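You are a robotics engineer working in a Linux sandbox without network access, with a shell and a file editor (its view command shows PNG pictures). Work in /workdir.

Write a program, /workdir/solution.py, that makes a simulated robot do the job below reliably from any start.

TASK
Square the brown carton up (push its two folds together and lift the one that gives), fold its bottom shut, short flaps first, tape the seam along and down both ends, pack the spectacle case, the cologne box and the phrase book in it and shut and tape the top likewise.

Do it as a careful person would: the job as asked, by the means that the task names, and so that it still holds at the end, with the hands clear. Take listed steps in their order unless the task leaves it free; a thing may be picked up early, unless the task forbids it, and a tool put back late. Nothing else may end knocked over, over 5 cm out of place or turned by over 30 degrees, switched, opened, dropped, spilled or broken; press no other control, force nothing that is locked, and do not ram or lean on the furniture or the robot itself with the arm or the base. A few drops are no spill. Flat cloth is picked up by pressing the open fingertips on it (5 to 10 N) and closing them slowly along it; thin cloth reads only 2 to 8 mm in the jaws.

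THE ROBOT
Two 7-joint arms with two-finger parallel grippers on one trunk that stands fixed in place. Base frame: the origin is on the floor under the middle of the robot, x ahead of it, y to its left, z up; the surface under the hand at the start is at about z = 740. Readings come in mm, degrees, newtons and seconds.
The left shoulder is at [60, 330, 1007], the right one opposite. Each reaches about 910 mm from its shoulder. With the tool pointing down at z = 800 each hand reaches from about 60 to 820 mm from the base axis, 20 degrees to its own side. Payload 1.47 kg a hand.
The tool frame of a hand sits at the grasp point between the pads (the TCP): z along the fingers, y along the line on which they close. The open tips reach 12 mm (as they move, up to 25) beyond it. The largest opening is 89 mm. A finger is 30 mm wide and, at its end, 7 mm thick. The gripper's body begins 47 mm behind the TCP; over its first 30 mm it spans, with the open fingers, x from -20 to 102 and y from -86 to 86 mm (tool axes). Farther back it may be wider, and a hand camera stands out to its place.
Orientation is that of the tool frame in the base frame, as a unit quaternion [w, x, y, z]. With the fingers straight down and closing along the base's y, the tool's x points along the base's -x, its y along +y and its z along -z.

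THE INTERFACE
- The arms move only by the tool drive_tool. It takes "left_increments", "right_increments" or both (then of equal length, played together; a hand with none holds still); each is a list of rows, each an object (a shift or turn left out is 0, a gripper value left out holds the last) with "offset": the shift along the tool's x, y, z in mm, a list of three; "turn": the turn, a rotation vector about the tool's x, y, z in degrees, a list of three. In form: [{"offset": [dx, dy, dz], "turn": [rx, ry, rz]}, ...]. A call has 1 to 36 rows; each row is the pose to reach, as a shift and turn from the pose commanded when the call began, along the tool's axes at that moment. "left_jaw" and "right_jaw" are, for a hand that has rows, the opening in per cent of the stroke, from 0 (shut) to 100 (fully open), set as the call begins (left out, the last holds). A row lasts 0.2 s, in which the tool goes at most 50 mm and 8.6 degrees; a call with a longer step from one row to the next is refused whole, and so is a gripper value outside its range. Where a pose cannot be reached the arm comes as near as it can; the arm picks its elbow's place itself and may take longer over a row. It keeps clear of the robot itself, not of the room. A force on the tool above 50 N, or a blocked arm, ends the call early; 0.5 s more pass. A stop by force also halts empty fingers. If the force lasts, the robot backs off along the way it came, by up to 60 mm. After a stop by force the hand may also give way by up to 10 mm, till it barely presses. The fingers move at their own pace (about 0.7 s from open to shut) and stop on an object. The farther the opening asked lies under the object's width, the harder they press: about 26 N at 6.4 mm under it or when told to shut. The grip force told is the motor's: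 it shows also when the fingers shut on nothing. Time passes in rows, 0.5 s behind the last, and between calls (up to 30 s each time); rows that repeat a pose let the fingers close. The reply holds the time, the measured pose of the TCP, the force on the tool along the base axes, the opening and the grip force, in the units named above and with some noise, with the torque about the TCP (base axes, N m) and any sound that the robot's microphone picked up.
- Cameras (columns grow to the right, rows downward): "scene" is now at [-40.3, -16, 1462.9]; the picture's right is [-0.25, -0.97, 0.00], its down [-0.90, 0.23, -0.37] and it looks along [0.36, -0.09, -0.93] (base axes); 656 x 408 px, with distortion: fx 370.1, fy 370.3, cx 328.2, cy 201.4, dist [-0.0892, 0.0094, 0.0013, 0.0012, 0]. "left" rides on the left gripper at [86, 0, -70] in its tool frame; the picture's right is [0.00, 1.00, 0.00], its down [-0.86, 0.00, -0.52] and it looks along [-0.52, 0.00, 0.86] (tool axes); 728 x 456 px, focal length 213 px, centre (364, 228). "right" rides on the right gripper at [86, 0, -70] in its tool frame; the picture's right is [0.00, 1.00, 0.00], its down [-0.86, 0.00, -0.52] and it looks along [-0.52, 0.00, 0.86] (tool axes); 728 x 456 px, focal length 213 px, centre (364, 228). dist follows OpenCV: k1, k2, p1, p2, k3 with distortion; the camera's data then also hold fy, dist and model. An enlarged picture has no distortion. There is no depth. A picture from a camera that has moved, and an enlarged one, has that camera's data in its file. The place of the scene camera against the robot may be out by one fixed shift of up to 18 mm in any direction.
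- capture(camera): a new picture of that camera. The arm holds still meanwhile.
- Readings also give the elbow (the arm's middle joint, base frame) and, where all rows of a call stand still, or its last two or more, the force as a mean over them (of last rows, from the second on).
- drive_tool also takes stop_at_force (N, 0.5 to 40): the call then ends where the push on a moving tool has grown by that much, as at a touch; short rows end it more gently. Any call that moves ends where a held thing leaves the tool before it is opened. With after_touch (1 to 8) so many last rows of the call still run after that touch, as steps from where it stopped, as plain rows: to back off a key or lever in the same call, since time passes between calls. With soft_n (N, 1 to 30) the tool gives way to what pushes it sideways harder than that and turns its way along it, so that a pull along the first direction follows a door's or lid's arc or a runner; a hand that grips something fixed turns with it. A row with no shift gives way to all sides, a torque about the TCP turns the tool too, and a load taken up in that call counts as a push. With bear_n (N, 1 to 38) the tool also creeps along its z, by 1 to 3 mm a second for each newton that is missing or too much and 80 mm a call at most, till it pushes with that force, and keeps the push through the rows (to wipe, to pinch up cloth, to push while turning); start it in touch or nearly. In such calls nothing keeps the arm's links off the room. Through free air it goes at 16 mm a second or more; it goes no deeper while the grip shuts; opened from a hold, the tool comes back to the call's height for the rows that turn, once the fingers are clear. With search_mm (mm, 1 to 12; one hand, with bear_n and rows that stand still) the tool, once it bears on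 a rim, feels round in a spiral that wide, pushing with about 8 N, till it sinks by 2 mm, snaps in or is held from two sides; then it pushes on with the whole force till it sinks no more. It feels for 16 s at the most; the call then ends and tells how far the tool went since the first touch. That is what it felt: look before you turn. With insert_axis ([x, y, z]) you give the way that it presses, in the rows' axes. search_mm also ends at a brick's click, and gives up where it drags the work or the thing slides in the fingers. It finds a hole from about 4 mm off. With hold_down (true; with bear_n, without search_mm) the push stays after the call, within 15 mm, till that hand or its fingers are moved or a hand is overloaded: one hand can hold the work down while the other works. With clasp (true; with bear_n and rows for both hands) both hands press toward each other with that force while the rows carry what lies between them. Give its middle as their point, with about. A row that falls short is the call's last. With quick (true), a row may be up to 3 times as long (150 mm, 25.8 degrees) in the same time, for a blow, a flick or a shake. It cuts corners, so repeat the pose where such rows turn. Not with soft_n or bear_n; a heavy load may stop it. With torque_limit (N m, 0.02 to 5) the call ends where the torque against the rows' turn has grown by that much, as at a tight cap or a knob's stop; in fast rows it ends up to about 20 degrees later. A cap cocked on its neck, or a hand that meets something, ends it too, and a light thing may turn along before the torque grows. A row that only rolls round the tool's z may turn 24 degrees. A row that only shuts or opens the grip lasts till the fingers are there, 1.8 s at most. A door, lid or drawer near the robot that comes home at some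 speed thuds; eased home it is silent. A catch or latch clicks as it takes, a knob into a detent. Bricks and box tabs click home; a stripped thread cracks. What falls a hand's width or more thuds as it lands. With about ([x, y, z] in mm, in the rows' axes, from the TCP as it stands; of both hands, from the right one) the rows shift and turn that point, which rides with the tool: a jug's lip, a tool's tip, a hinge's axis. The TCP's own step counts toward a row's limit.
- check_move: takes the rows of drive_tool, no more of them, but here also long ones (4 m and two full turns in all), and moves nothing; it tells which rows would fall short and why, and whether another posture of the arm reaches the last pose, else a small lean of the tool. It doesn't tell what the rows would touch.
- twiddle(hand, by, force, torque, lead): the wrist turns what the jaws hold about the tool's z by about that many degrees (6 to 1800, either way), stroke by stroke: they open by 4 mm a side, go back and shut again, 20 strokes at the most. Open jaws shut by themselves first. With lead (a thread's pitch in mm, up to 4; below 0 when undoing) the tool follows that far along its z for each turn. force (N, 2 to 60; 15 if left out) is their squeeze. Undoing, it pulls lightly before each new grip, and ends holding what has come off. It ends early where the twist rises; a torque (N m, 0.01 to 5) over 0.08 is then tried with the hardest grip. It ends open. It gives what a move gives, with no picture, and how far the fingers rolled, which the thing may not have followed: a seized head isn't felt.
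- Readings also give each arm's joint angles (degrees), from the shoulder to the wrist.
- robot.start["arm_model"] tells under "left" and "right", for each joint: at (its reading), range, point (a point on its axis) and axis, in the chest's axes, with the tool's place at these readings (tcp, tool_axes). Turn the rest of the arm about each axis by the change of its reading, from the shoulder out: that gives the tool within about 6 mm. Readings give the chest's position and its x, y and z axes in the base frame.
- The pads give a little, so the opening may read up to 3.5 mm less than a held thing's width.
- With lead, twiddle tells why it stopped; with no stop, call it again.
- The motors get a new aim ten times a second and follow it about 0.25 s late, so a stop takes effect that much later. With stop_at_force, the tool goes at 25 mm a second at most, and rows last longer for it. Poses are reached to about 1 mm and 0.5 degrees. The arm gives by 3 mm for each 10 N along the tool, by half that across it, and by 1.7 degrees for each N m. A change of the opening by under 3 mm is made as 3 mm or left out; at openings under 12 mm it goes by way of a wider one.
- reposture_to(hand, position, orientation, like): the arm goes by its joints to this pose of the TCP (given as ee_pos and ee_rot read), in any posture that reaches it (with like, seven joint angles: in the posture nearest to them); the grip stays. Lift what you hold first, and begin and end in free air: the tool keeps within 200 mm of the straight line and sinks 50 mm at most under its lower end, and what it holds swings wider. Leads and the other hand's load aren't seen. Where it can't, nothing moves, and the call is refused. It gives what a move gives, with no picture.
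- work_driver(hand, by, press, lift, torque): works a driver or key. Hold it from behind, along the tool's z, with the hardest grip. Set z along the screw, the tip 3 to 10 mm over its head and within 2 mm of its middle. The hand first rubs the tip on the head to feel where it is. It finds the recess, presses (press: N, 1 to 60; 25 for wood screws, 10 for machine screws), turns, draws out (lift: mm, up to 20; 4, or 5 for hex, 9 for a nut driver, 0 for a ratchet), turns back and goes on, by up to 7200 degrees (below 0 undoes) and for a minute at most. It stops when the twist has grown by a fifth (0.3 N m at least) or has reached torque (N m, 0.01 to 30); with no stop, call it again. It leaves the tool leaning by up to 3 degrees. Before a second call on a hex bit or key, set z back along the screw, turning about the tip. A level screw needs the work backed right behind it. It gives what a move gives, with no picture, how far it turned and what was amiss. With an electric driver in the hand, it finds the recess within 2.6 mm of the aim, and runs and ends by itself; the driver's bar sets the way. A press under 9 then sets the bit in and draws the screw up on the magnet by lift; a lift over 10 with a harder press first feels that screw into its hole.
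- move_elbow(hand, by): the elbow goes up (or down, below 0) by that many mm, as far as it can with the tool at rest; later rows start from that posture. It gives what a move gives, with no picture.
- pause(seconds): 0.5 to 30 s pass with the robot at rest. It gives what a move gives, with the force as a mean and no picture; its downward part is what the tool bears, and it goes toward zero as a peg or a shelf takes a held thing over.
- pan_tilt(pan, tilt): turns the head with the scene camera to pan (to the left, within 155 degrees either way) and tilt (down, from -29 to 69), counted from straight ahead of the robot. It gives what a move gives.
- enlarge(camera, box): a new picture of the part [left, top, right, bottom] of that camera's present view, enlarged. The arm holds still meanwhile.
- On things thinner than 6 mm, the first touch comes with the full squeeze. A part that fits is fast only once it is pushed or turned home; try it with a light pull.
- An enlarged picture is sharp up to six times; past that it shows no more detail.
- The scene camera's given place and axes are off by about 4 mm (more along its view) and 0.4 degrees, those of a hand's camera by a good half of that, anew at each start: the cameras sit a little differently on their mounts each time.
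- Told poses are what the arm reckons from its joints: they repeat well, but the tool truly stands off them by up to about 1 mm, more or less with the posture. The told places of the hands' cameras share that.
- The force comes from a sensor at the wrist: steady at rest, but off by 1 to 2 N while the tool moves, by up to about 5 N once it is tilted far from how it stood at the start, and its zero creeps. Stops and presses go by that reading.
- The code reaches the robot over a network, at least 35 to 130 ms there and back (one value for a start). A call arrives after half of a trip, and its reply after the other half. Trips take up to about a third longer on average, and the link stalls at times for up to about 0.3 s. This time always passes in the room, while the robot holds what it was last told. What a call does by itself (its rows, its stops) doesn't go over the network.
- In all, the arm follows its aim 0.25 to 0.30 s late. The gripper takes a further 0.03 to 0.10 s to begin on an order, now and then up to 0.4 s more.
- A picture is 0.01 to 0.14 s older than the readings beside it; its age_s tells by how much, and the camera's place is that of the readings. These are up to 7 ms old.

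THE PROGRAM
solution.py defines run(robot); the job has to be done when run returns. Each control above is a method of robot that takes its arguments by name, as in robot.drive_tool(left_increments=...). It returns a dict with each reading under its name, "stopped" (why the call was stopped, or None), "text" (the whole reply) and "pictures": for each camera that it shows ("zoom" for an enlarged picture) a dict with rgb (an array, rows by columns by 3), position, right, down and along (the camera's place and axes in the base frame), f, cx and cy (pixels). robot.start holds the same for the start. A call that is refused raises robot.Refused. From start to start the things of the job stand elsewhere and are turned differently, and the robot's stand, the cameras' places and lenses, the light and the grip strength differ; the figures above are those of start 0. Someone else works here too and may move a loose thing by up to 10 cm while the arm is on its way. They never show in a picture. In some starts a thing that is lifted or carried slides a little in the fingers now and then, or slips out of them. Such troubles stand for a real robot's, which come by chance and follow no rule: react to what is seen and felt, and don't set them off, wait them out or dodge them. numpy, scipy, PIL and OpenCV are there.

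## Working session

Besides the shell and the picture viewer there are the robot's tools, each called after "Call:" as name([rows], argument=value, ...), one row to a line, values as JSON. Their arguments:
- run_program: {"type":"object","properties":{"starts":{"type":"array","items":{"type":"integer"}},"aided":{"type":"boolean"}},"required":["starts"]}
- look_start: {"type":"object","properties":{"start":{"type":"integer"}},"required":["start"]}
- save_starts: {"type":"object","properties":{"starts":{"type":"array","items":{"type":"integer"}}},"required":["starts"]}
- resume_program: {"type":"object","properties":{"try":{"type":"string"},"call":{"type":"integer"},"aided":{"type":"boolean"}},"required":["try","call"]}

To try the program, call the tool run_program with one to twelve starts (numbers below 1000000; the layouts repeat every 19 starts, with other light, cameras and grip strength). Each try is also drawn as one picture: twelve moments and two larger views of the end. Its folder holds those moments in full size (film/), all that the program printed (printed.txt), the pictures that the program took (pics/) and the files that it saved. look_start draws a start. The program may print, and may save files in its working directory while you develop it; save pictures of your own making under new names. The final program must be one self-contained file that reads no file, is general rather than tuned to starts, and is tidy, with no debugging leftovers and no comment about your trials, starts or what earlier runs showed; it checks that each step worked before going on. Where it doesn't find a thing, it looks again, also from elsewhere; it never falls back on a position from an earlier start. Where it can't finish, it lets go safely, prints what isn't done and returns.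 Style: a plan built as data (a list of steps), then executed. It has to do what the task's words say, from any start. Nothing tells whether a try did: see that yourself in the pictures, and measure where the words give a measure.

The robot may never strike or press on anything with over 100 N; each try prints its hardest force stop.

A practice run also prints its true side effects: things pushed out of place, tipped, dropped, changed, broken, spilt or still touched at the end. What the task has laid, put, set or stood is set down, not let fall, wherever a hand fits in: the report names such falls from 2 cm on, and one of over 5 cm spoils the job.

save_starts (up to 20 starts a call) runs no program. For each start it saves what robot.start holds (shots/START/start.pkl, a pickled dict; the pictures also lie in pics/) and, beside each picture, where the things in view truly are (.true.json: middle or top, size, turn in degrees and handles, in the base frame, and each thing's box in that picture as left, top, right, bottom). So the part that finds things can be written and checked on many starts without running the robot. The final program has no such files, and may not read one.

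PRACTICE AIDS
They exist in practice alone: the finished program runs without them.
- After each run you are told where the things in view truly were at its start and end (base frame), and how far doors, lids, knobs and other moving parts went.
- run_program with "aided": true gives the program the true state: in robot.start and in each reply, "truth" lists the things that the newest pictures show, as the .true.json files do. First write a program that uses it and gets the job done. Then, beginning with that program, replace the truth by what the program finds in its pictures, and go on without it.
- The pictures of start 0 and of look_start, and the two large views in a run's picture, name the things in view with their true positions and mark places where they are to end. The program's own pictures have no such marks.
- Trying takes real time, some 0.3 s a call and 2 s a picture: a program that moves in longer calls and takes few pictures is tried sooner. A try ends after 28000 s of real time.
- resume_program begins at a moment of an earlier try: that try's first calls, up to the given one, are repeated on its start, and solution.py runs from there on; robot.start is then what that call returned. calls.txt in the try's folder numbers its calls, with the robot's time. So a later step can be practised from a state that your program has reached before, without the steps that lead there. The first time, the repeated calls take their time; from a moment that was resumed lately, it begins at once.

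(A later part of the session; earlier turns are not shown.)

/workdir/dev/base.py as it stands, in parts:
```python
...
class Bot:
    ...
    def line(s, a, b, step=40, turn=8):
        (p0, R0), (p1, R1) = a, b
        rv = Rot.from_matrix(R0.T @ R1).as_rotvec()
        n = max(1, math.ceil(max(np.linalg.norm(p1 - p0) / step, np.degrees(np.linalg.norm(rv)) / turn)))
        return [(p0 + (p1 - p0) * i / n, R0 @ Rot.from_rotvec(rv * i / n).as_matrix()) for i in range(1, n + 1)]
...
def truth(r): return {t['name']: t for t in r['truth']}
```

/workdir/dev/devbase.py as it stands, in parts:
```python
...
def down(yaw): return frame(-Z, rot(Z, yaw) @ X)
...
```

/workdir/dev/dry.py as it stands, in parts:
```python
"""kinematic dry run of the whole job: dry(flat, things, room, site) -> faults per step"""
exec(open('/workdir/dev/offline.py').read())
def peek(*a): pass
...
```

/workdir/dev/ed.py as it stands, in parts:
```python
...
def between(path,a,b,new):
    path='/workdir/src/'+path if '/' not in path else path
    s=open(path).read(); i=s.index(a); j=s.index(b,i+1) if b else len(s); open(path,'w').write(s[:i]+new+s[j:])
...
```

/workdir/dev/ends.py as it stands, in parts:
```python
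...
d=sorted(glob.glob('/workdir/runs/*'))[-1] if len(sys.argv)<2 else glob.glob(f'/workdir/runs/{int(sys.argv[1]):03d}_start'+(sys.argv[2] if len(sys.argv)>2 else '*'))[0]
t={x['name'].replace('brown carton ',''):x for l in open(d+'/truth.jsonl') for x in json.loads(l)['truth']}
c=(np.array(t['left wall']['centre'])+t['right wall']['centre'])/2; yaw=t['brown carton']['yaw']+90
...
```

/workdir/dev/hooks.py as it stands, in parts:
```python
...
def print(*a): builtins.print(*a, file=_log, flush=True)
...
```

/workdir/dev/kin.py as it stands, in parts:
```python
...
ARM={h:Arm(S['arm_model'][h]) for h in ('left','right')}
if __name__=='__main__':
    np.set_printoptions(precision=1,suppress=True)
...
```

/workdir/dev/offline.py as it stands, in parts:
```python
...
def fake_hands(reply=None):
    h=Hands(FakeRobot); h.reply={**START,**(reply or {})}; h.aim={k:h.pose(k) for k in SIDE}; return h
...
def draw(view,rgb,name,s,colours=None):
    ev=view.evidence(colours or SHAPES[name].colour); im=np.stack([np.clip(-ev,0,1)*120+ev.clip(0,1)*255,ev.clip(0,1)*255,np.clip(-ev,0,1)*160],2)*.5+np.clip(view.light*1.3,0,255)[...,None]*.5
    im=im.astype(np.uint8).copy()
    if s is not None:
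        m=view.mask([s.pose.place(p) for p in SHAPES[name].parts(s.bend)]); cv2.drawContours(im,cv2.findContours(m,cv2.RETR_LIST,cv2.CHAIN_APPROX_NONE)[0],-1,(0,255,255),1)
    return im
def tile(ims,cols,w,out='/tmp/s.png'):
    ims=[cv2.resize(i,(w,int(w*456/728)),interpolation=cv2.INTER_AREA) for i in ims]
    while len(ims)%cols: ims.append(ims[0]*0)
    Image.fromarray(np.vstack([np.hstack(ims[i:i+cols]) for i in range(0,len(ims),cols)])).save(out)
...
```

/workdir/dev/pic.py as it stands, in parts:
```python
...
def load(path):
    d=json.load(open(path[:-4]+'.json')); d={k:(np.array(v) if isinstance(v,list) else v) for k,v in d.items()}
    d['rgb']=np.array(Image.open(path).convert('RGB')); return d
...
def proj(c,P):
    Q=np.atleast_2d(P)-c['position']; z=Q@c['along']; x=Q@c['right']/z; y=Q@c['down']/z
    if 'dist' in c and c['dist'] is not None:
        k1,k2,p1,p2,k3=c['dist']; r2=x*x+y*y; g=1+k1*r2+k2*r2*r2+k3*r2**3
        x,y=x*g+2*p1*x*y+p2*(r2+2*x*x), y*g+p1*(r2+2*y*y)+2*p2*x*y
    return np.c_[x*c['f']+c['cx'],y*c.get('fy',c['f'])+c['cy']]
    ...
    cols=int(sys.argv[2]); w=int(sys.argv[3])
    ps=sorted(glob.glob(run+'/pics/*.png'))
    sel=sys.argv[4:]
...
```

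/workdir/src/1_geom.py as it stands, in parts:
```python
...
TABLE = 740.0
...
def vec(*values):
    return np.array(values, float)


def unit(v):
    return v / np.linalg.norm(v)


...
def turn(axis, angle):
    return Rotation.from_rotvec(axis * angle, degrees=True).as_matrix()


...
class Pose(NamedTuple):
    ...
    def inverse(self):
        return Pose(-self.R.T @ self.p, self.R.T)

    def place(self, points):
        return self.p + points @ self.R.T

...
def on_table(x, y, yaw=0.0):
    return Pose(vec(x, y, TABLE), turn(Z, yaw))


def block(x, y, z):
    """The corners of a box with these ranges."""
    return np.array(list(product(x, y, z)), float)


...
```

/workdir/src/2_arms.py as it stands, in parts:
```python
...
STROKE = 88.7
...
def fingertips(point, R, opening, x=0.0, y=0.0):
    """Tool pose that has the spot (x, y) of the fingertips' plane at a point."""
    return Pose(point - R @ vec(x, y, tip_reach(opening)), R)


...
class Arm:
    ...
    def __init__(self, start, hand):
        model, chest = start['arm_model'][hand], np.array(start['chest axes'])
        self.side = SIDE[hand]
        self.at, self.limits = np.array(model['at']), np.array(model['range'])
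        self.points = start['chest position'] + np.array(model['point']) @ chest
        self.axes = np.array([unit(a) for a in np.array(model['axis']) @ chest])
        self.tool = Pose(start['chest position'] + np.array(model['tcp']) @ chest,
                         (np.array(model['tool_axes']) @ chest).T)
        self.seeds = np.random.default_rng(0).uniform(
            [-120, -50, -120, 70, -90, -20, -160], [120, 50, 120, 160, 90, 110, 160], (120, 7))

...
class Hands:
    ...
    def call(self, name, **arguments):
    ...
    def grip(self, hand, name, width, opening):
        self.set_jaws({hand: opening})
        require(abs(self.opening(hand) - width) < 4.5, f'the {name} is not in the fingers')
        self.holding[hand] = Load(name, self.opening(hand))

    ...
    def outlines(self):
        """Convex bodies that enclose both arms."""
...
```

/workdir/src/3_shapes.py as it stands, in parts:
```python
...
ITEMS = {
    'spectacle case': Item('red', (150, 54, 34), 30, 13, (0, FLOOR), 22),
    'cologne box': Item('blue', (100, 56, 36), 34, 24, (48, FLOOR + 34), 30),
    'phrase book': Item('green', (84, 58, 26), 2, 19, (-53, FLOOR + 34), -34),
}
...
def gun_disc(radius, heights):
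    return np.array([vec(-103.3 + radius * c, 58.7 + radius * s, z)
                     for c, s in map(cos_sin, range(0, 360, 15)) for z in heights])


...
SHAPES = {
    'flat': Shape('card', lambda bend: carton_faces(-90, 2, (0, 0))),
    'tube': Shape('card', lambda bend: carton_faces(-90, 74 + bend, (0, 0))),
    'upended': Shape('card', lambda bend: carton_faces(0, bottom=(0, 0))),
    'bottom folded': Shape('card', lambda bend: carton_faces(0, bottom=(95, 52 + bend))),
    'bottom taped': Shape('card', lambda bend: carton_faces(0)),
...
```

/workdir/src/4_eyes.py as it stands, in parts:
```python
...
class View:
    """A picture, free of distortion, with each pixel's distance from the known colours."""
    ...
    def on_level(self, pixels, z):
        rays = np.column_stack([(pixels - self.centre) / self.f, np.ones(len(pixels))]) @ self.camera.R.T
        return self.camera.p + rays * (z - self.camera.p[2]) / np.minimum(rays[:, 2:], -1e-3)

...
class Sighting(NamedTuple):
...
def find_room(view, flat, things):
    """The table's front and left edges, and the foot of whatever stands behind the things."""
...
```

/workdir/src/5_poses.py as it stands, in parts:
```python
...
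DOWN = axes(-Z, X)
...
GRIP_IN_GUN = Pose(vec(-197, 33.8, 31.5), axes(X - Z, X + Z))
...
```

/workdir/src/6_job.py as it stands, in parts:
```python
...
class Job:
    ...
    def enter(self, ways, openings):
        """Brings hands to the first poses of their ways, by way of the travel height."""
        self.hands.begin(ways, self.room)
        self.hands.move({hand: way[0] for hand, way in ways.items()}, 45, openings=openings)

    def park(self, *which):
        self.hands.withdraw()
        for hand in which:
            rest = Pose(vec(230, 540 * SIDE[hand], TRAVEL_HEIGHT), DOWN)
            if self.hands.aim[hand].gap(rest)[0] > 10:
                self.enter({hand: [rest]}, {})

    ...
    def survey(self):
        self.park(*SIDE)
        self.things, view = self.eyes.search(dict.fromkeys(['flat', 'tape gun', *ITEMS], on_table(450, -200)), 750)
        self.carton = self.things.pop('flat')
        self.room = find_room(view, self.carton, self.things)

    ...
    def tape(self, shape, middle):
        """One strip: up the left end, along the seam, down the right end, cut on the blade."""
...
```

```bash
cd /workdir && dev/do <<'E'
between(E,'def find(name, views, guess, reach):','def find_room(','''class Overlay:
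    """Lays a shape over the patches of its colour. A state is three numbers that give its pose, and its bend."""

    def __init__(self, name, views, pose_of):
        self.shape, self.views, self.pose_of = SHAPES[name], views, pose_of
        self.sharp = [view.evidence(self.shape.colour) for view in views]
        self.soft = [cv2.GaussianBlur(evidence, (0, 0), 2) for evidence in self.sharp]

    def masks(self, state):
        pose = self.pose_of(*state[:3])
        bodies = [pose.place(part) for part in self.shape.parts(state[3])]
        return [view.mask(bodies) for view in self.views]

    def cost(self, state):
        return 0.02 * state[3] ** 2 - sum(cv2.mean(evidence, mask)[0] * cv2.countNonZero(mask)
                                          for evidence, mask in zip(self.soft, self.masks(state)))

    def settle(self, state, *sizes):
        for size in sizes:
            simplex = np.vstack([state, state + size * np.diag([1, 1, 0.6, 1])])
            state = minimize(self.cost, state, method='Nelder-Mead',
                             options={'initial_simplex': simplex, 'xatol': size / 25, 'fatol': np.inf, 'maxfev': 250}).x
        return state

    def misfit(self, state):
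        agrees = differs = area = 0
        for evidence, mask in zip(self.sharp, self.masks(state)):
            core, near, far = (operation(mask, np.ones((size, size), np.uint8)) > 0
                               for operation, size in ((cv2.erode, 3), (cv2.dilate, 5), (cv2.dilate, 15)))
            agrees += np.maximum(evidence[core], 0).sum()
            differs += np.maximum(-evidence[core], 0).sum() + np.maximum(evidence[far & ~near], 0).sum()
            area += core.sum()
        return 1.0 if agrees < max(100, 0.2 * area) else (differs + 0.02 * area) / (agrees + differs)

    def sighting(self, state):
        return Sighting(self.pose_of(*state[:3]), state[3], self.misfit(state))


def find(name, views, guess, reach):
    """The best match for a thing that stands as the guess does, within reach of it."""
    shape = SHAPES[name]
    middle = np.mean([part.mean(0) for part in shape.parts(0)][:None if shape.colour == 'card' else 1], 0)
    expected = guess.place(middle)

    def pose_of(x, y, yaw):
        return Pose(vec(x, y, guess.p[2]), turn(Z, yaw)) @ Pose(-middle * (X + Y), np.eye(3))

    def seeds(places):
        return [min((vec(*place[:2], guess.yaw + yaw, 0) for yaw in shape.yaws), key=overlay.cost) for place in places]

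    overlay = Overlay(name, views, pose_of)
    starts = sorted(seeds(expected + block((0, -60, 60), (0, -60, 60), [0])), key=overlay.cost)[:3]
    for view, evidence in zip(views, overlay.soft):
        _, _, stats, centres = cv2.connectedComponentsWithStats(np.uint8(evidence > 0.3))
        largest = [i for i in 1 + np.argsort(-stats[1:, cv2.CC_STAT_AREA])[:6] if stats[i, cv2.CC_STAT_AREA] > 60]
        starts += seeds(p for p in view.on_level(centres[largest], expected[2]) if np.linalg.norm(p - expected) < reach)
    states = [state for state in (overlay.settle(start, 16) for start in starts)
              if np.linalg.norm(state[:2] - expected[:2]) < reach]
    if not states:
        return Sighting(guess, 0.0, 1.0)
    state = overlay.settle(min(states, key=overlay.misfit), 6, 2)
    if name in ITEMS:
        state[2] = guess.yaw + (state[2] - guess.yaw + 90) % 180 - 90
    return overlay.sighting(state)


def find_in_hand(name, view, tool, grip):
    """The best match for a thing that was gripped so, and may have slid between the pads."""
    overlay = Overlay(name, [view], lambda x, z, angle: tool @ Pose(vec(x, 0, z), turn(Y, angle)) @ grip.inverse())
    return overlay.sighting(min((overlay.settle(vec(0, 0, angle, 0), 8, 4, 1.5) for angle in (-20, 0, 20)), key=overlay.cost))


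''')
E
cat > /tmp/t.py <<'E'
exec(open('/workdir/dev/offline.py').read())
import re
CAM=Pose(vec(86,0,-70),np.column_stack([vec(0,1,0),unit(vec(-.86,0,-.52)),unit(vec(-.52,0,.86))]))
ims=[]
for d in sorted(glob.glob('/workdir/runs/051_start*'))+sorted(glob.glob('/workdir/runs/049_start2[24]')):
    T=[json.loads(l) for l in open(d+'/truth.jsonl')]; pics=sorted(p for p in glob.glob(d+'/pics/*.png') if not p.split('/')[-1].startswith('000'))
    if len(T)!=len(pics): print(d,len(T),len(pics)); continue
    out=[]
    for t,p in zip(T,pics):
        g=[x for x in t['truth'] if 'gun' in x['name']]
        if not g or 'right' not in p or g[0]['centre'][2]<800: continue
        pic=load(p); cam=Pose(pic['position'],np.column_stack([pic[k] for k in('right','down','along')])); tool=cam@CAM.inverse()
        half=11; parts=[block((-45,31),(-56,56),(-68,-46))]+[q*vec(1,s,1) for s in(1,-1) for q in(block((-17,17),(half-2,half+14),(-22,27)),block((-16,16),(half,half+45),(-55,-30)))]
        v=View(pic,[tool.place(q) for q in parts]); s=find_in_hand('tape gun',v,tool,GRIP_IN_GUN)
        G=tool@GRIP_IN_GUN.inverse(); loc=lambda P:G.inverse().place(np.array(P))
        c,h=loc(g[0]['centre']),loc(g[0]['handles'][0]); ang=np.degrees(np.arctan2(c[2]-h[2],c[0]-h[0])); true=np.array([c[0]+141.5,c[2]-29+141.5*np.tan(np.radians(ang)),ang])
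        e=G.inverse()@s.pose; est=np.array([*(e.place(29*Z)-29*Z)[[0,2]],np.degrees(np.arctan2(e.R[2,0],e.R[0,0]))])
        out.append(f'{true}{est-true}{s.misfit:.2f}'.replace('  ',' ').replace('  ',' '))
        if abs(ang)>4 and len(ims)<4 and len(out)%2: ims.append(draw(v,None,'tape gun',s))
    print(d[-7:],*out[1:7:2])
tile(ims,2,600)
E
python3 /tmp/t.py
```

```text
start38 [ 5.2 -16.3 -5.1][-4.7 -2.7 -2.2]0.06 [ 6. -18.9 -5.7][-6.3 -2.4 -3. ]0.07 [ 3.3 -8.8 -3.1][-4. -3.4 -2.5]0.06
start39 [-1.9 -2.8 -0.7][-2.9 -8.3 -4.6]0.13 [-1.5 -5.1 -1.3][-2.1 -7.9 -4.5]0.13 [-1.9 -2. -0.3][-1.9 -7.1 -3.8]0.13
start40 [ 1.8 -20. -5.1][-6.7 -0.1 -2.6]0.06 [ 2.4 -20.5 -5.4][-4.7 -2.2 -2.1]0.05
start41 [ 2.6 -8.2 -2.9][-2.7 -0.3 -0.4]0.04
start42 [ 3.7 -3.2 -1. ][-7.9 -2.2 -3.8]0.07 [ 4.5 -4. -1. ][-9.1 -2.9 -4.4]0.08 [ 3.8 -1. -0.5][-8. -3.2 -4. ]0.07
start43 [ 0.1 -5.2 -1.7][-4. -6. -3.6]0.08 [ 0. -5.8 -1.8][-3.6 -7. -4. ]0.08 [ 0.9 -3.3 -1.1][-4.5 -7.2 -3.8]0.08
start44 [-3.7 -2.5 -0.4][-4.5 -0.5 -4.6]0.08 [-3.5 -5.1 -1.2][-4.6 -0.8 -5. ]0.09 [-2.1 -7.3 -2. ][-6.1 0.5 -4.8]0.09
start45 [ 3.7 -2.4 -0.4][-7. -6.3 -3.9]0.06 [ 2.9 -5.7 -1.3][-5.2 -4.5 -3.1]0.07 [ 4.1 -4.2 -1. ][-7.8 -6.2 -4.7]0.07
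start46 [ 2.4 -0.8 -0.2][-4.3 -1.6 -1.4]0.04 [ 1.9 -2.7 -0.8][-3.9 -2.8 -2.1]0.05 [ 2.6 -35.5 -8. ][-6.3 -2.6 -2. ]0.05
start47 [ 6.5 -21. -6.2][-3. -3. -1.1]0.04 [ 7.6 -24.4 -6.9][-2.1 -0.5 0.1]0.05
start48 [ 3.5 -5.6 -2.3][-3.6 -1.2 -1.7]0.04 [ 4. -10. -3.3][-3.9 1.9 -1.1]0.05 [ 2.9 -6.6 -2.5][-2.6 -0.7 -1.7]0.04
start49 [ 2.2 -0.2 -0.1][-3.9 -0.9 -2.6]0.05 [ 3.1 -2.2 -0.7][-5.3 0.5 -2.3]0.05
start22 [ 3.8 -12.4 -3.7][-4.9 -1.1 -0.8]0.04 [ 3.3 -13.5 -3.8][-9.6 -0.8 -3.4]0.07 [ 4. -11.1 -3.1][-11.8 -2.9 -4.7]0.09
start24 [ 2. -3.1 -0.6][-10.7 -2.7 -6.1]0.11 [ 2.9 -2.4 -0.6][-13.7 -3.7 -7.2]0.12 [ 2.7 -2.7 -0.6][-12.3 -3.6 -6.7]0.11
```

View /tmp/s.png

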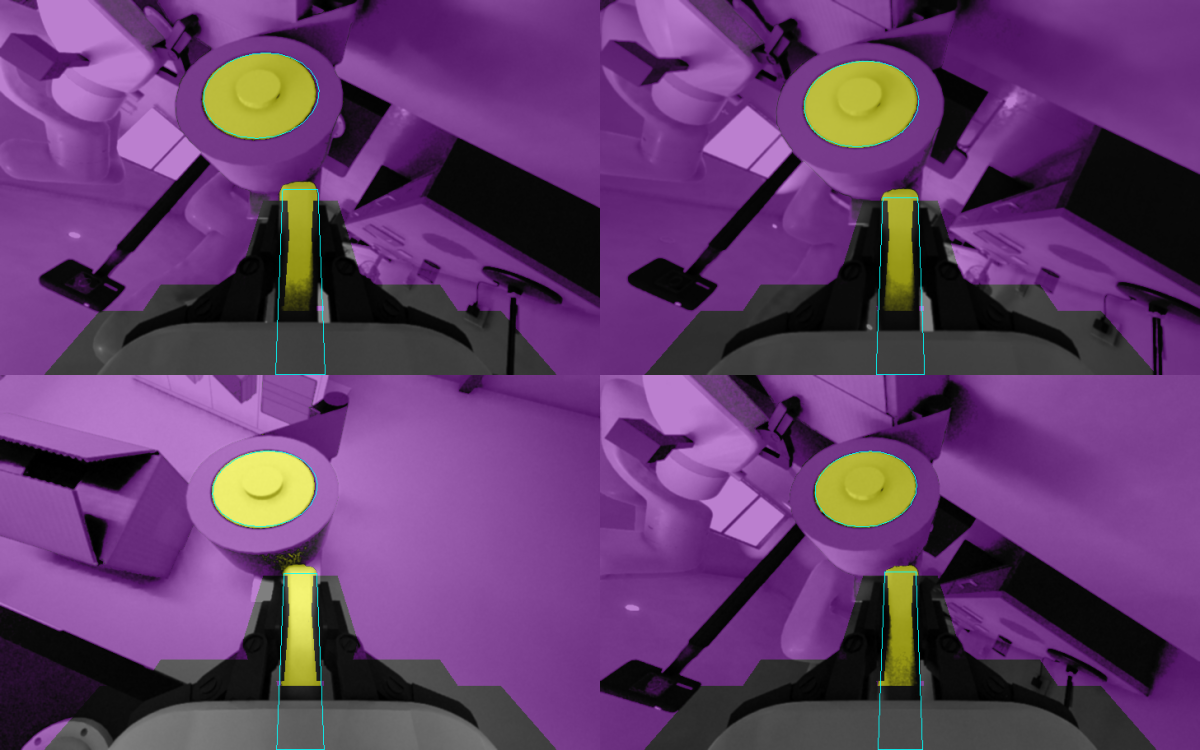

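```bash
cd /workdir && cat > dev/t_inhand.py <<'E'
exec(open('/workdir/dev/offline.py').read())
CAM=Pose(vec(86,0,-70),np.column_stack([vec(0,1,0),unit(vec(-.86,0,-.52)),unit(vec(-.52,0,.86))]))
def cases(pattern=('051_start*','049_start2[24]'),pick=slice(1,7,2)):
  for d in [d for p in pattern for d in sorted(glob.glob('/workdir/runs/'+p))]:
    T=[json.loads(l) for l in open(d+'/truth.jsonl')]; pics=sorted(p for p in glob.glob(d+'/pics/*.png') if not p.split('/')[-1].startswith('000'))
    sel=[(g,p) for t,p in zip(T,pics) for g in t['truth'] if 'gun' in g['name'] and 'right' in p and g['centre'][2]>800][pick]
    for g,p in sel:
        pic=load(p); cam=Pose(pic['position'],np.column_stack([pic[k] for k in('right','down','along')])); tool=cam@CAM.inverse()
        half=11; parts=[block((-45,31),(-56,56),(-68,-46))]+[q*vec(1,s,1) for s in(1,-1) for q in(block((-17,17),(half-2,half+14),(-22,27)),block((-16,16),(half,half+45),(-55,-30)))]
        v=View(pic,[tool.place(q) for q in parts]); G=tool@GRIP_IN_GUN.inverse(); loc=lambda P:G.inverse().place(np.array(P))
        c,h=loc(g['centre']),loc(g['handles'][0]); ang=np.degrees(np.arctan2(c[2]-h[2],c[0]-h[0])); R=turn(Y,-ang)
        true=G@Pose(vec(c[0],50.2,c[2])-R@vec(-141.5,50.2,29),R)
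        yield d[-7:],v,tool,true,ang,c[1],h[1],np.hypot(*(c-h)[[0,2]])
def report():
    rows={}
    for n,v,tool,true,ang,*_ in cases():
        s=find_in_hand('tape gun',v,tool,GRIP_IN_GUN); e=true.inverse()@s.pose
        rows.setdefault(n,[]).append(f"{ang:5.1f}:{np.array([*(e.place(29*Z)-29*Z)[[0,2]],np.degrees(np.arctan2(e.R[2,0],e.R[0,0]))])}{s.misfit:.2f}")
    for n,r in rows.items(): print(n,*r)
if __name__=='__main__' and len(sys.argv)>1: report()
E
cat > /tmp/t.py <<'E'
exec(open('/workdir/dev/t_inhand.py').read())
C=list(cases(pick=slice(1,3))); print(np.mean([c[5:] for c in C],0))
P=[]
for n,v,tool,true,*_ in C:
    ev=cv2.GaussianBlur(v.evidence('red'),(0,0),1)
    def hub(p): 
        m=v.mask([true.place(np.array([vec(p[0]+p[2]*c,p[1]+p[2]*s,p[3]) for c,s in map(cos_sin,range(0,360,15))]))]); return -ev[m>0].sum()
    def han(p): 
        m=v.mask([true.place(block((-294,p[0]),(23.8,43.8),(15,44)))]); return -ev[m>0].sum()
    x=vec(-103.3,58.7,37,54); r=minimize(lambda p:hub([*p,54]),x[:3],method='Nelder-Mead',options={'initial_simplex':np.vstack([x[:3],x[:3]+2*np.eye(3)]),'xatol':.05,'fatol':np.inf}).x
    u=min(np.arange(-175,-155,.5),key=lambda u:han([u])); P.append([*r,u])
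P=np.array(P); print(P[::2]); print(P.mean(0),P.std(0))
E
python3 /tmp/t.py
```

```text
[50.5 34.  93.6]
[[-106.1   60.6   36.2 -164. ]
 [-105.3   61.1   34.7 -160. ]
 [-105.    61.5   37.4 -164.5]
 [-105.8   59.4   37.  -164.5]
 [-106.4   62.4   37.1 -166. ]
 [-106.3   60.8   35.3 -163. ]
 [ -99.9   63.7   38.  -160.5]
 [-108.8   61.1   35.6 -165.5]
 [-106.8   60.1   36.8 -165.5]
 [-106.5   58.1   36.3 -164.5]
 [-104.8   60.1   37.2 -164. ]
 [-103.6   61.4   37.5 -164. ]
 [-107.9   59.3   36.8 -166.5]
 [-105.3   64.7   37.2 -165.5]]
[-105.6   60.7   36.7 -164.4] [2.  2.1 0.9 1.8]
```

```bash
cd /workdir && dev/do <<'E'
sub(S,"vec(-103.3 + radius * c, 58.7 + radius * s, z)","vec(-105.3 + radius * c, 60.3 + radius * s, z)")
sub(S,"gun_disc(37, [54]), block((-294, -168)","gun_disc(36.7, [54]), block((-294, -164)")
sub(E,"A state is three numbers that give its pose, and its bend.","A state is four numbers, the last one a small deviation.")
sub(E,"pose = self.pose_of(*state[:3])","pose = self.pose_of(*state)")
sub(E,"Sighting(self.pose_of(*state[:3])","Sighting(self.pose_of(*state)")
sub(E,"def pose_of(x, y, yaw):","def pose_of(x, y, yaw, _):")
sub(E,"""    overlay = Overlay(name, [view], lambda x, z, angle: tool @ Pose(vec(x, 0, z), turn(Y, angle)) @ grip.inverse())
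    return overlay.sighting(min((overlay.settle(vec(0, 0, angle, 0), 8, 4, 1.5) for angle in (-20, 0, 20)), key=overlay.cost))
""","""    overlay = Overlay(name, [view], lambda x, z, angle, y: tool @ Pose(vec(x, y, z), turn(Y, angle)) @ grip.inverse())
    return overlay.sighting(min((overlay.settle(vec(0, 0, angle, 0), 8, 4, 1.5) for angle in (-20, 0, 20)), key=overlay.cost))
""")
E
time python3 dev/t_inhand.py r | sed 's/  */ /g'
```

```text
start38 -5.1:[ 0.6 -1. 0.2]0.03 -5.7:[-0.2 -0.3 0. ]0.03 -3.1:[ 1.3 -1.2 0.3]0.03
start39 -0.7:[ 5.5 -4.4 0.8]0.07 -1.3:[ 6. -4.2 0.8]0.07 -0.3:[ 6. -2.9 1.5]0.07
start40 -5.1:[-1. 1.7 0.2]0.03 -5.4:[-0.6 -0.3 -0.1]0.03
start41 -2.9:[-0.8 1. 0.3]0.03
start42 -1.0:[-2. 0.9 -0. ]0.03 -1.0:[-2.6 0. -0.4]0.03 -0.5:[-2. -0.2 -0.3]0.03
start43 -1.7:[ 3.1 -2.9 0.7]0.04 -1.8:[ 2.6 -4.2 -0.4]0.04 -1.1:[ 2. -3.3 0.5]0.04
start44 -0.4:[ 2.4 2.6 -0.3]0.03 -1.2:[ 3.1 2.8 -0.2]0.03 -2.0:[ 1.9 3.1 -0.4]0.03
start45 -0.4:[-1.3 -3.2 -0.4]0.03 -1.3:[-0.5 -2.3 -0.5]0.03 -1.0:[-1.2 -1.7 0.1]0.03
start46 -0.2:[-1.4 0.5 0.3]0.03 -0.8:[-1.2 -0.9 -0.6]0.03 -8.0:[-1.6 -1.7 -0.7]0.03
start47 -6.2:[-1.1 -1.9 -0.8]0.03 -6.9:[-1.4 0.1 -0.4]0.03
start48 -2.3:[-0.6 0.7 -0.2]0.03 -3.3:[-1.3 3.4 0.1]0.03 -2.5:[0.3 1.5 0.1]0.03
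start49 -0.1:[-0.2 1.9 -0.1]0.03 -0.7:[-1.8 2.5 -0.3]0.03
start22 -3.7:[-2.5 -0.1 0.1]0.03 -3.8:[-3.4 1. -0.4]0.03 -3.1:[-4.6 -1.4 -1.2]0.04
start24 -0.6:[-1.3 1. -0.2]0.03 -0.6:[-3. -0.6 -1. ]0.03 -0.6:[-2.4 0.4 -0.4]0.03
real	0m10.161s
user	0m10.023s
sys	0m0.103s
```

```bash
cd /workdir
tail -3 runs/051_start41/calls.txt; cat > dev/x_tmp.py <<'E'
def _look(job):
    job.park('left')
    c = vec(364, -611, TABLE)
    for yaw in (0, 90):
        R = turn(Z, yaw) @ DOWN @ turn(Y, 31)
        p = Pose(c + 230 * Z - R @ vec(86, 0, -70) - 70 * turn(Z, yaw) @ X, R)
        job.enter({'right': [p]}, {'right': STROKE}); r = job.hands.call('capture', camera='right'); print([t for t in r['truth'] if 'gun' in t['name']])
PLAN = [('look', _look)]
E
dev/build from=51:6 s=41 extra=dev/x_tmp.py
```

```text
208 372.8 s pan_tilt
209 372.8 s capture
210 373.1 s capture
resume 051_start41 119
```

Call:
resume_program(try="051_start41", call=182, aided=true)

```text
start 41: the program ran to its end; ended at 370 s after 17 calls; force stops 0; side effects: none; picture: runs/052_start41/film.png
truly, at the start (base frame, mm): brown carton middle [379.0, -158.0, 742.0], turned -102.0 degrees; spectacle case middle [364.0, 185.0, 757.0], turned -34.0 degrees; brown carton inside top [337.0, -150.0, 813.0], turned -102.0 degrees; cologne box middle [506.0, 60.0, 758.0], turned -98.0 degrees; phrase book middle [618.0, 166.0, 753.0], turned 23.0 degrees; brown carton back top flap middle [433.0, -312.0, 751.0], turned to 0.0 degrees (shut 90.0, open 0.0); carton leaflet middle [765.0, -123.0, 873.0], turned -85.0 degrees; brown carton front top flap middle [461.0, -175.0, 742.0], turned to 0.0 degrees (shut 90.0, open 0.0); brown carton left top flap middle [464.0, -140.0, 748.0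], turned to 0.0 degrees (shut 90.0, open 0.0); brown carton back wall middle [351.0, -295.0, 751.0], turned to 178.0 degrees (shut 90.0, open 0.0); brown carton left wall middle [386.0, -124.0, 748.0], turned to 2.0 degrees (shut 90.0, open 0.0); red tape gun middle [445.0, -539.0, 769.0], turned 15.0 degrees; brown carton back bottom flap middle [269.0, -279.0, 751.0], turned to 0.0 degrees (shut 90.0, open 0.0); brown carton front bottom flap middle [296.0, -142.0, 742.0], turned to 0.0 degrees (shut 90.0, open 0.0); brown carton left bottom flap middle [307.0, -108.0, 748.0], turned to 0.0 degrees (shut 90.0, open 0.0); cover of the grey paperback book middle [780.0, 420.0, 1069.0], turned to -0.0 degrees (shut 0.0, open 180.0)
truly, at the end (base frame, mm): brown carton middle [314.0, -247.0, 859.0], turned -92.0 degrees; spectacle case middle [364.0, 185.0, 757.0], turned -34.0 degrees; brown carton inside top [385.0, -250.0, 901.0], turned -92.0 degrees; cologne box middle [506.0, 60.0, 758.0], turned -98.0 degrees; phrase book middle [618.0, 166.0, 753.0], turned 23.0 degrees; red tape gun middle [364.0, -611.0, 767.0], turned 101.0 degrees; brown carton right bottom flap middle [384.0, -324.0, 901.0], turned to 93.8 degrees (shut 90.0, open 0.0)
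truly, parts that move: brown carton back top flap turns from 90 (shut) to 0 (open) degrees: 0 at the start, 0 to 4.3 on the way, 1.8 at the end; brown carton front top flap turns from 90 (shut) to 0 (open) degrees: 0 at the start, -0.8 to 1.1 on the way, -0.2 at the end; brown carton left top flap turns from 90 (shut) to 0 (open) degrees: 0 at the start, 0 to 0 on the way, 0 at the end; brown carton back wall turns from 90 (shut) to 0 (open) degrees: 178 at the start, 52.9 to 178 on the way, 92.8 at the end; brown carton left wall turns from 90 (shut) to 0 (open) degrees: 2 at the start, 2 to 127.1 on the way, 87.2 at the end; brown carton back bottom flap turns from 90 (shut) to 0 (open) degrees: 0 at the start, 0 to 90.5 on the way, 90.4 at the end; brown carton front bottom flap turns from 90 (shut) to 0 (open) degrees: 0 at the start, 0 to 90.5 on the way, 90.5 at the end; brown carton left bottom flap turns from 90 (shut) to 0 (open) degrees: 0 at the start, 0 to 163.3 on the way, 97.4 at the end
```

```bash
cd /workdir && grep "gun" runs/052_start41/log.txt | cut -c1-260; cat > /tmp/t.py <<'E'
exec(open('/workdir/dev/offline.py').read())
from pic import proj
g=[t for l in open('/workdir/runs/052_start41/truth.jsonl') for t in json.loads(l)['truth'] if 'gun' in t['name']][-1]
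F=on_table(*g['centre'][:2],g['yaw'])@Pose(vec(141.5,50.2,0),np.eye(3)); ims=[]
for p in sorted(glob.glob('/workdir/runs/052_start41/pics/*_right.png'))[-2:]:
    c=load(p); us=np.arange(-320,40,.6); vs=np.arange(30,-130,-.6)
    P=F.place(np.stack(np.broadcast_arrays(us[None],vs[:,None],53.),2).reshape(-1,3)); uv=proj(c,P).reshape(len(vs),len(us),2).astype(np.float32)
    im=cv2.remap(c['rgb'],uv,None,cv2.INTER_LINEAR); im=np.clip(im*(170/np.percentile(im,90)),0,255).astype(np.uint8)
    for u in range(-300,40,50): cv2.line(im,(int((u+320)/.6),0),(int((u+320)/.6),999),(0,255,255),1)
    for v in range(0,-130,-50): cv2.line(im,(0,int((30-v)/.6)),(999,int((30-v)/.6)),(0,255,255),1)
    ims.append(im)
Image.fromarray(np.hstack(ims)).save('/tmp/s.png')
E
python3 /tmp/t.py
```

```text
Could not look: the tape gun slipped out of the fingers.
[{'name': 'red tape gun', 'centre': [364.0, -611.0, 767.0], 'size': [307.0, 125.0, 58.0], 'yaw': 101.0, 'tilt': 176, 'foot_top_z': [727.0, 808.0], 'handles': [[365.0, -705.0, 761.0]]}]
[{'name': 'red tape gun', 'centre': [364.0, -611.0, 767.0], 'size': [307.0, 125.0, 58.0], 'yaw': 101.0, 'tilt': 176, 'foot_top_z': [727.0, 808.0], 'handles': [[365.0, -705.0, 761.0]]}]
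```

View /tmp/s.png

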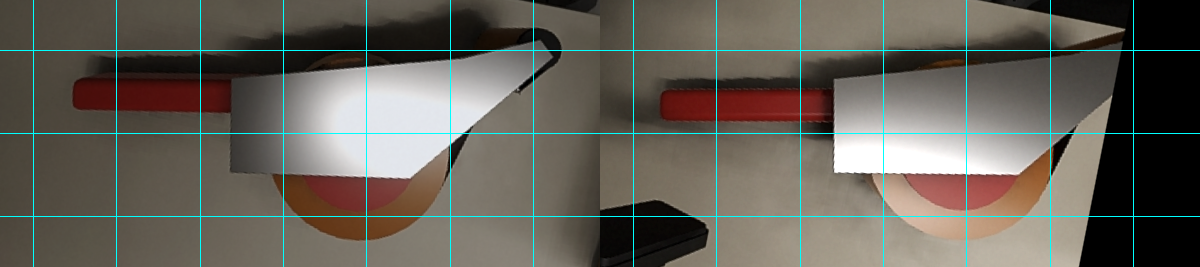

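```bash
cd /workdir
cat > /tmp/t.py <<'E'
exec(open('/workdir/dev/offline.py').read())
ims=[]
for d in sorted(glob.glob('/workdir/runs/051_start*')):
    T={j['n']:j['truth'] for j in map(json.loads,open(d+'/truth.jsonl'))}; out=[]; seen=set()
    for L in map(json.loads,open(d+'/looks.jsonl')):
        if L['shape']!='flared' or not L['holding']: continue
        hand,(name,_)=next(iter(L['holding'].items()))
        if name in seen: continue
        seen.add(name); h=fake_hands(L['reply']); c,k=L['shots'][0]; p=sorted(glob.glob(f'{d}/pics/*_{c}.png'))[k]
        v=View(load(p),h.outlines()); item=ITEMS[name]; _,w,ht=item.size; cam=-math.copysign(1,item.hand_at)
        grip=fingertips(vec(cam*(item.hand_at-item.seat[0]),0,ht-item.depth),DOWN,w); tool=h.pose(hand); s=find_in_hand(name,v,tool,grip)
        N=tool@grip.inverse(); e=N.inverse()@s.pose; t=[x for x in T[L['n']] if x['name']==name]
        true=N.inverse().place(np.array(t[0]['centre']))-ht/2*Z if t else np.zeros(3)
        out.append(f"{name[:4]} t{true[[0,2]]} e{(e.place(ht/2*Z)-ht/2*Z)[[0,2]]} {np.degrees(np.arctan2(e.R[2,0],e.R[0,0])):.1f} m{s.misfit:.2f}")
        if len(ims)<3: ims.append(draw(v,None,name,s))
    print(d[-2:],*out)
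tile(ims,3,500)
E
python3 /tmp/t.py | sed 's/  */ /g'
```

```text
38 spec t[2.9 0.4] e[ 3.5 -13.1] -1.2 m0.03 colo t[ 0.6 -0. ] e[-1.8 -4.8] -5.0 m0.09 phra t[-1.3 0.8] e[-3.4 -1.9] -0.4 m0.04
39 spec t[4.7 0.1] e[ 3.7 -17.5] -1.1 m0.03 colo t[ 0.3 -0.2] e[-3.1 -2.6] -3.0 m0.11 phra t[-3.4 -0.1] e[-2.7 1.7] -0.4 m0.05
40 spec t[-7.5 0.2] e[-9.6 -8.1] -2.7 m0.04
41
42 spec t[-5.9 -0.4] e[-6.8 -8.2] -1.9 m0.03 colo t[2. 0.2] e[-1.7 -4.6] -7.0 m0.11 phra t[0.2 0.4] e[-2. 1.7] -0.2 m0.04
43 spec t[ 3.4 -0.1] e[ 1.7 -9.5] -1.8 m0.03 colo t[ 0.5 -0.6] e[-4.7 -6.1] -5.1 m0.11 phra t[-1.7 -0.8] e[-4. -1.7] -0.2 m0.04
44 spec t[4.5 0. ] e[ 3.5 -11.1] -1.8 m0.03 colo t[-0.1 -0. ] e[-2.7 -6.4] -3.5 m0.08 phra t[-0.2 -0.6] e[ 1.1 -2.8] 0.3 m0.03
45 spec t[ 4.6 -0. ] e[ 1.1 -10.9] -1.7 m0.03 colo t[2.3 1.5] e[-3.4 -4.9] -2.6 m0.11 phra t[ 1.1 -0.7] e[-0.4 -2.7] -0.1 m0.04
46 spec t[-4.7 0.7] e[-7.4 -8.5] -2.2 m0.03 colo t[1.6 0.3] e[-2.6 -3. ] -2.6 m0.10 phra t[-1.5 -1. ] e[-2.7 -0.8] -0.7 m0.04
47 spec t[-7.7 -0. ] e[ -8.4 -10.3] -2.9 m0.04
48 spec t[ 3.5 -1.2] e[ 4. -11.6] -1.4 m0.03 colo t[-0.3 -0.1] e[-2.8 -6.2] -2.4 m0.13 phra t[-1.5 -0.5] e[-3. -4.1] 0.1 m0.04
49 spec t[ 5.4 -0.9] e[ 2.9 -8.8] -1.6 m0.03 colo t[ 2.4 -0.7] e[-2.1 -4.7] -3.5 m0.12
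```

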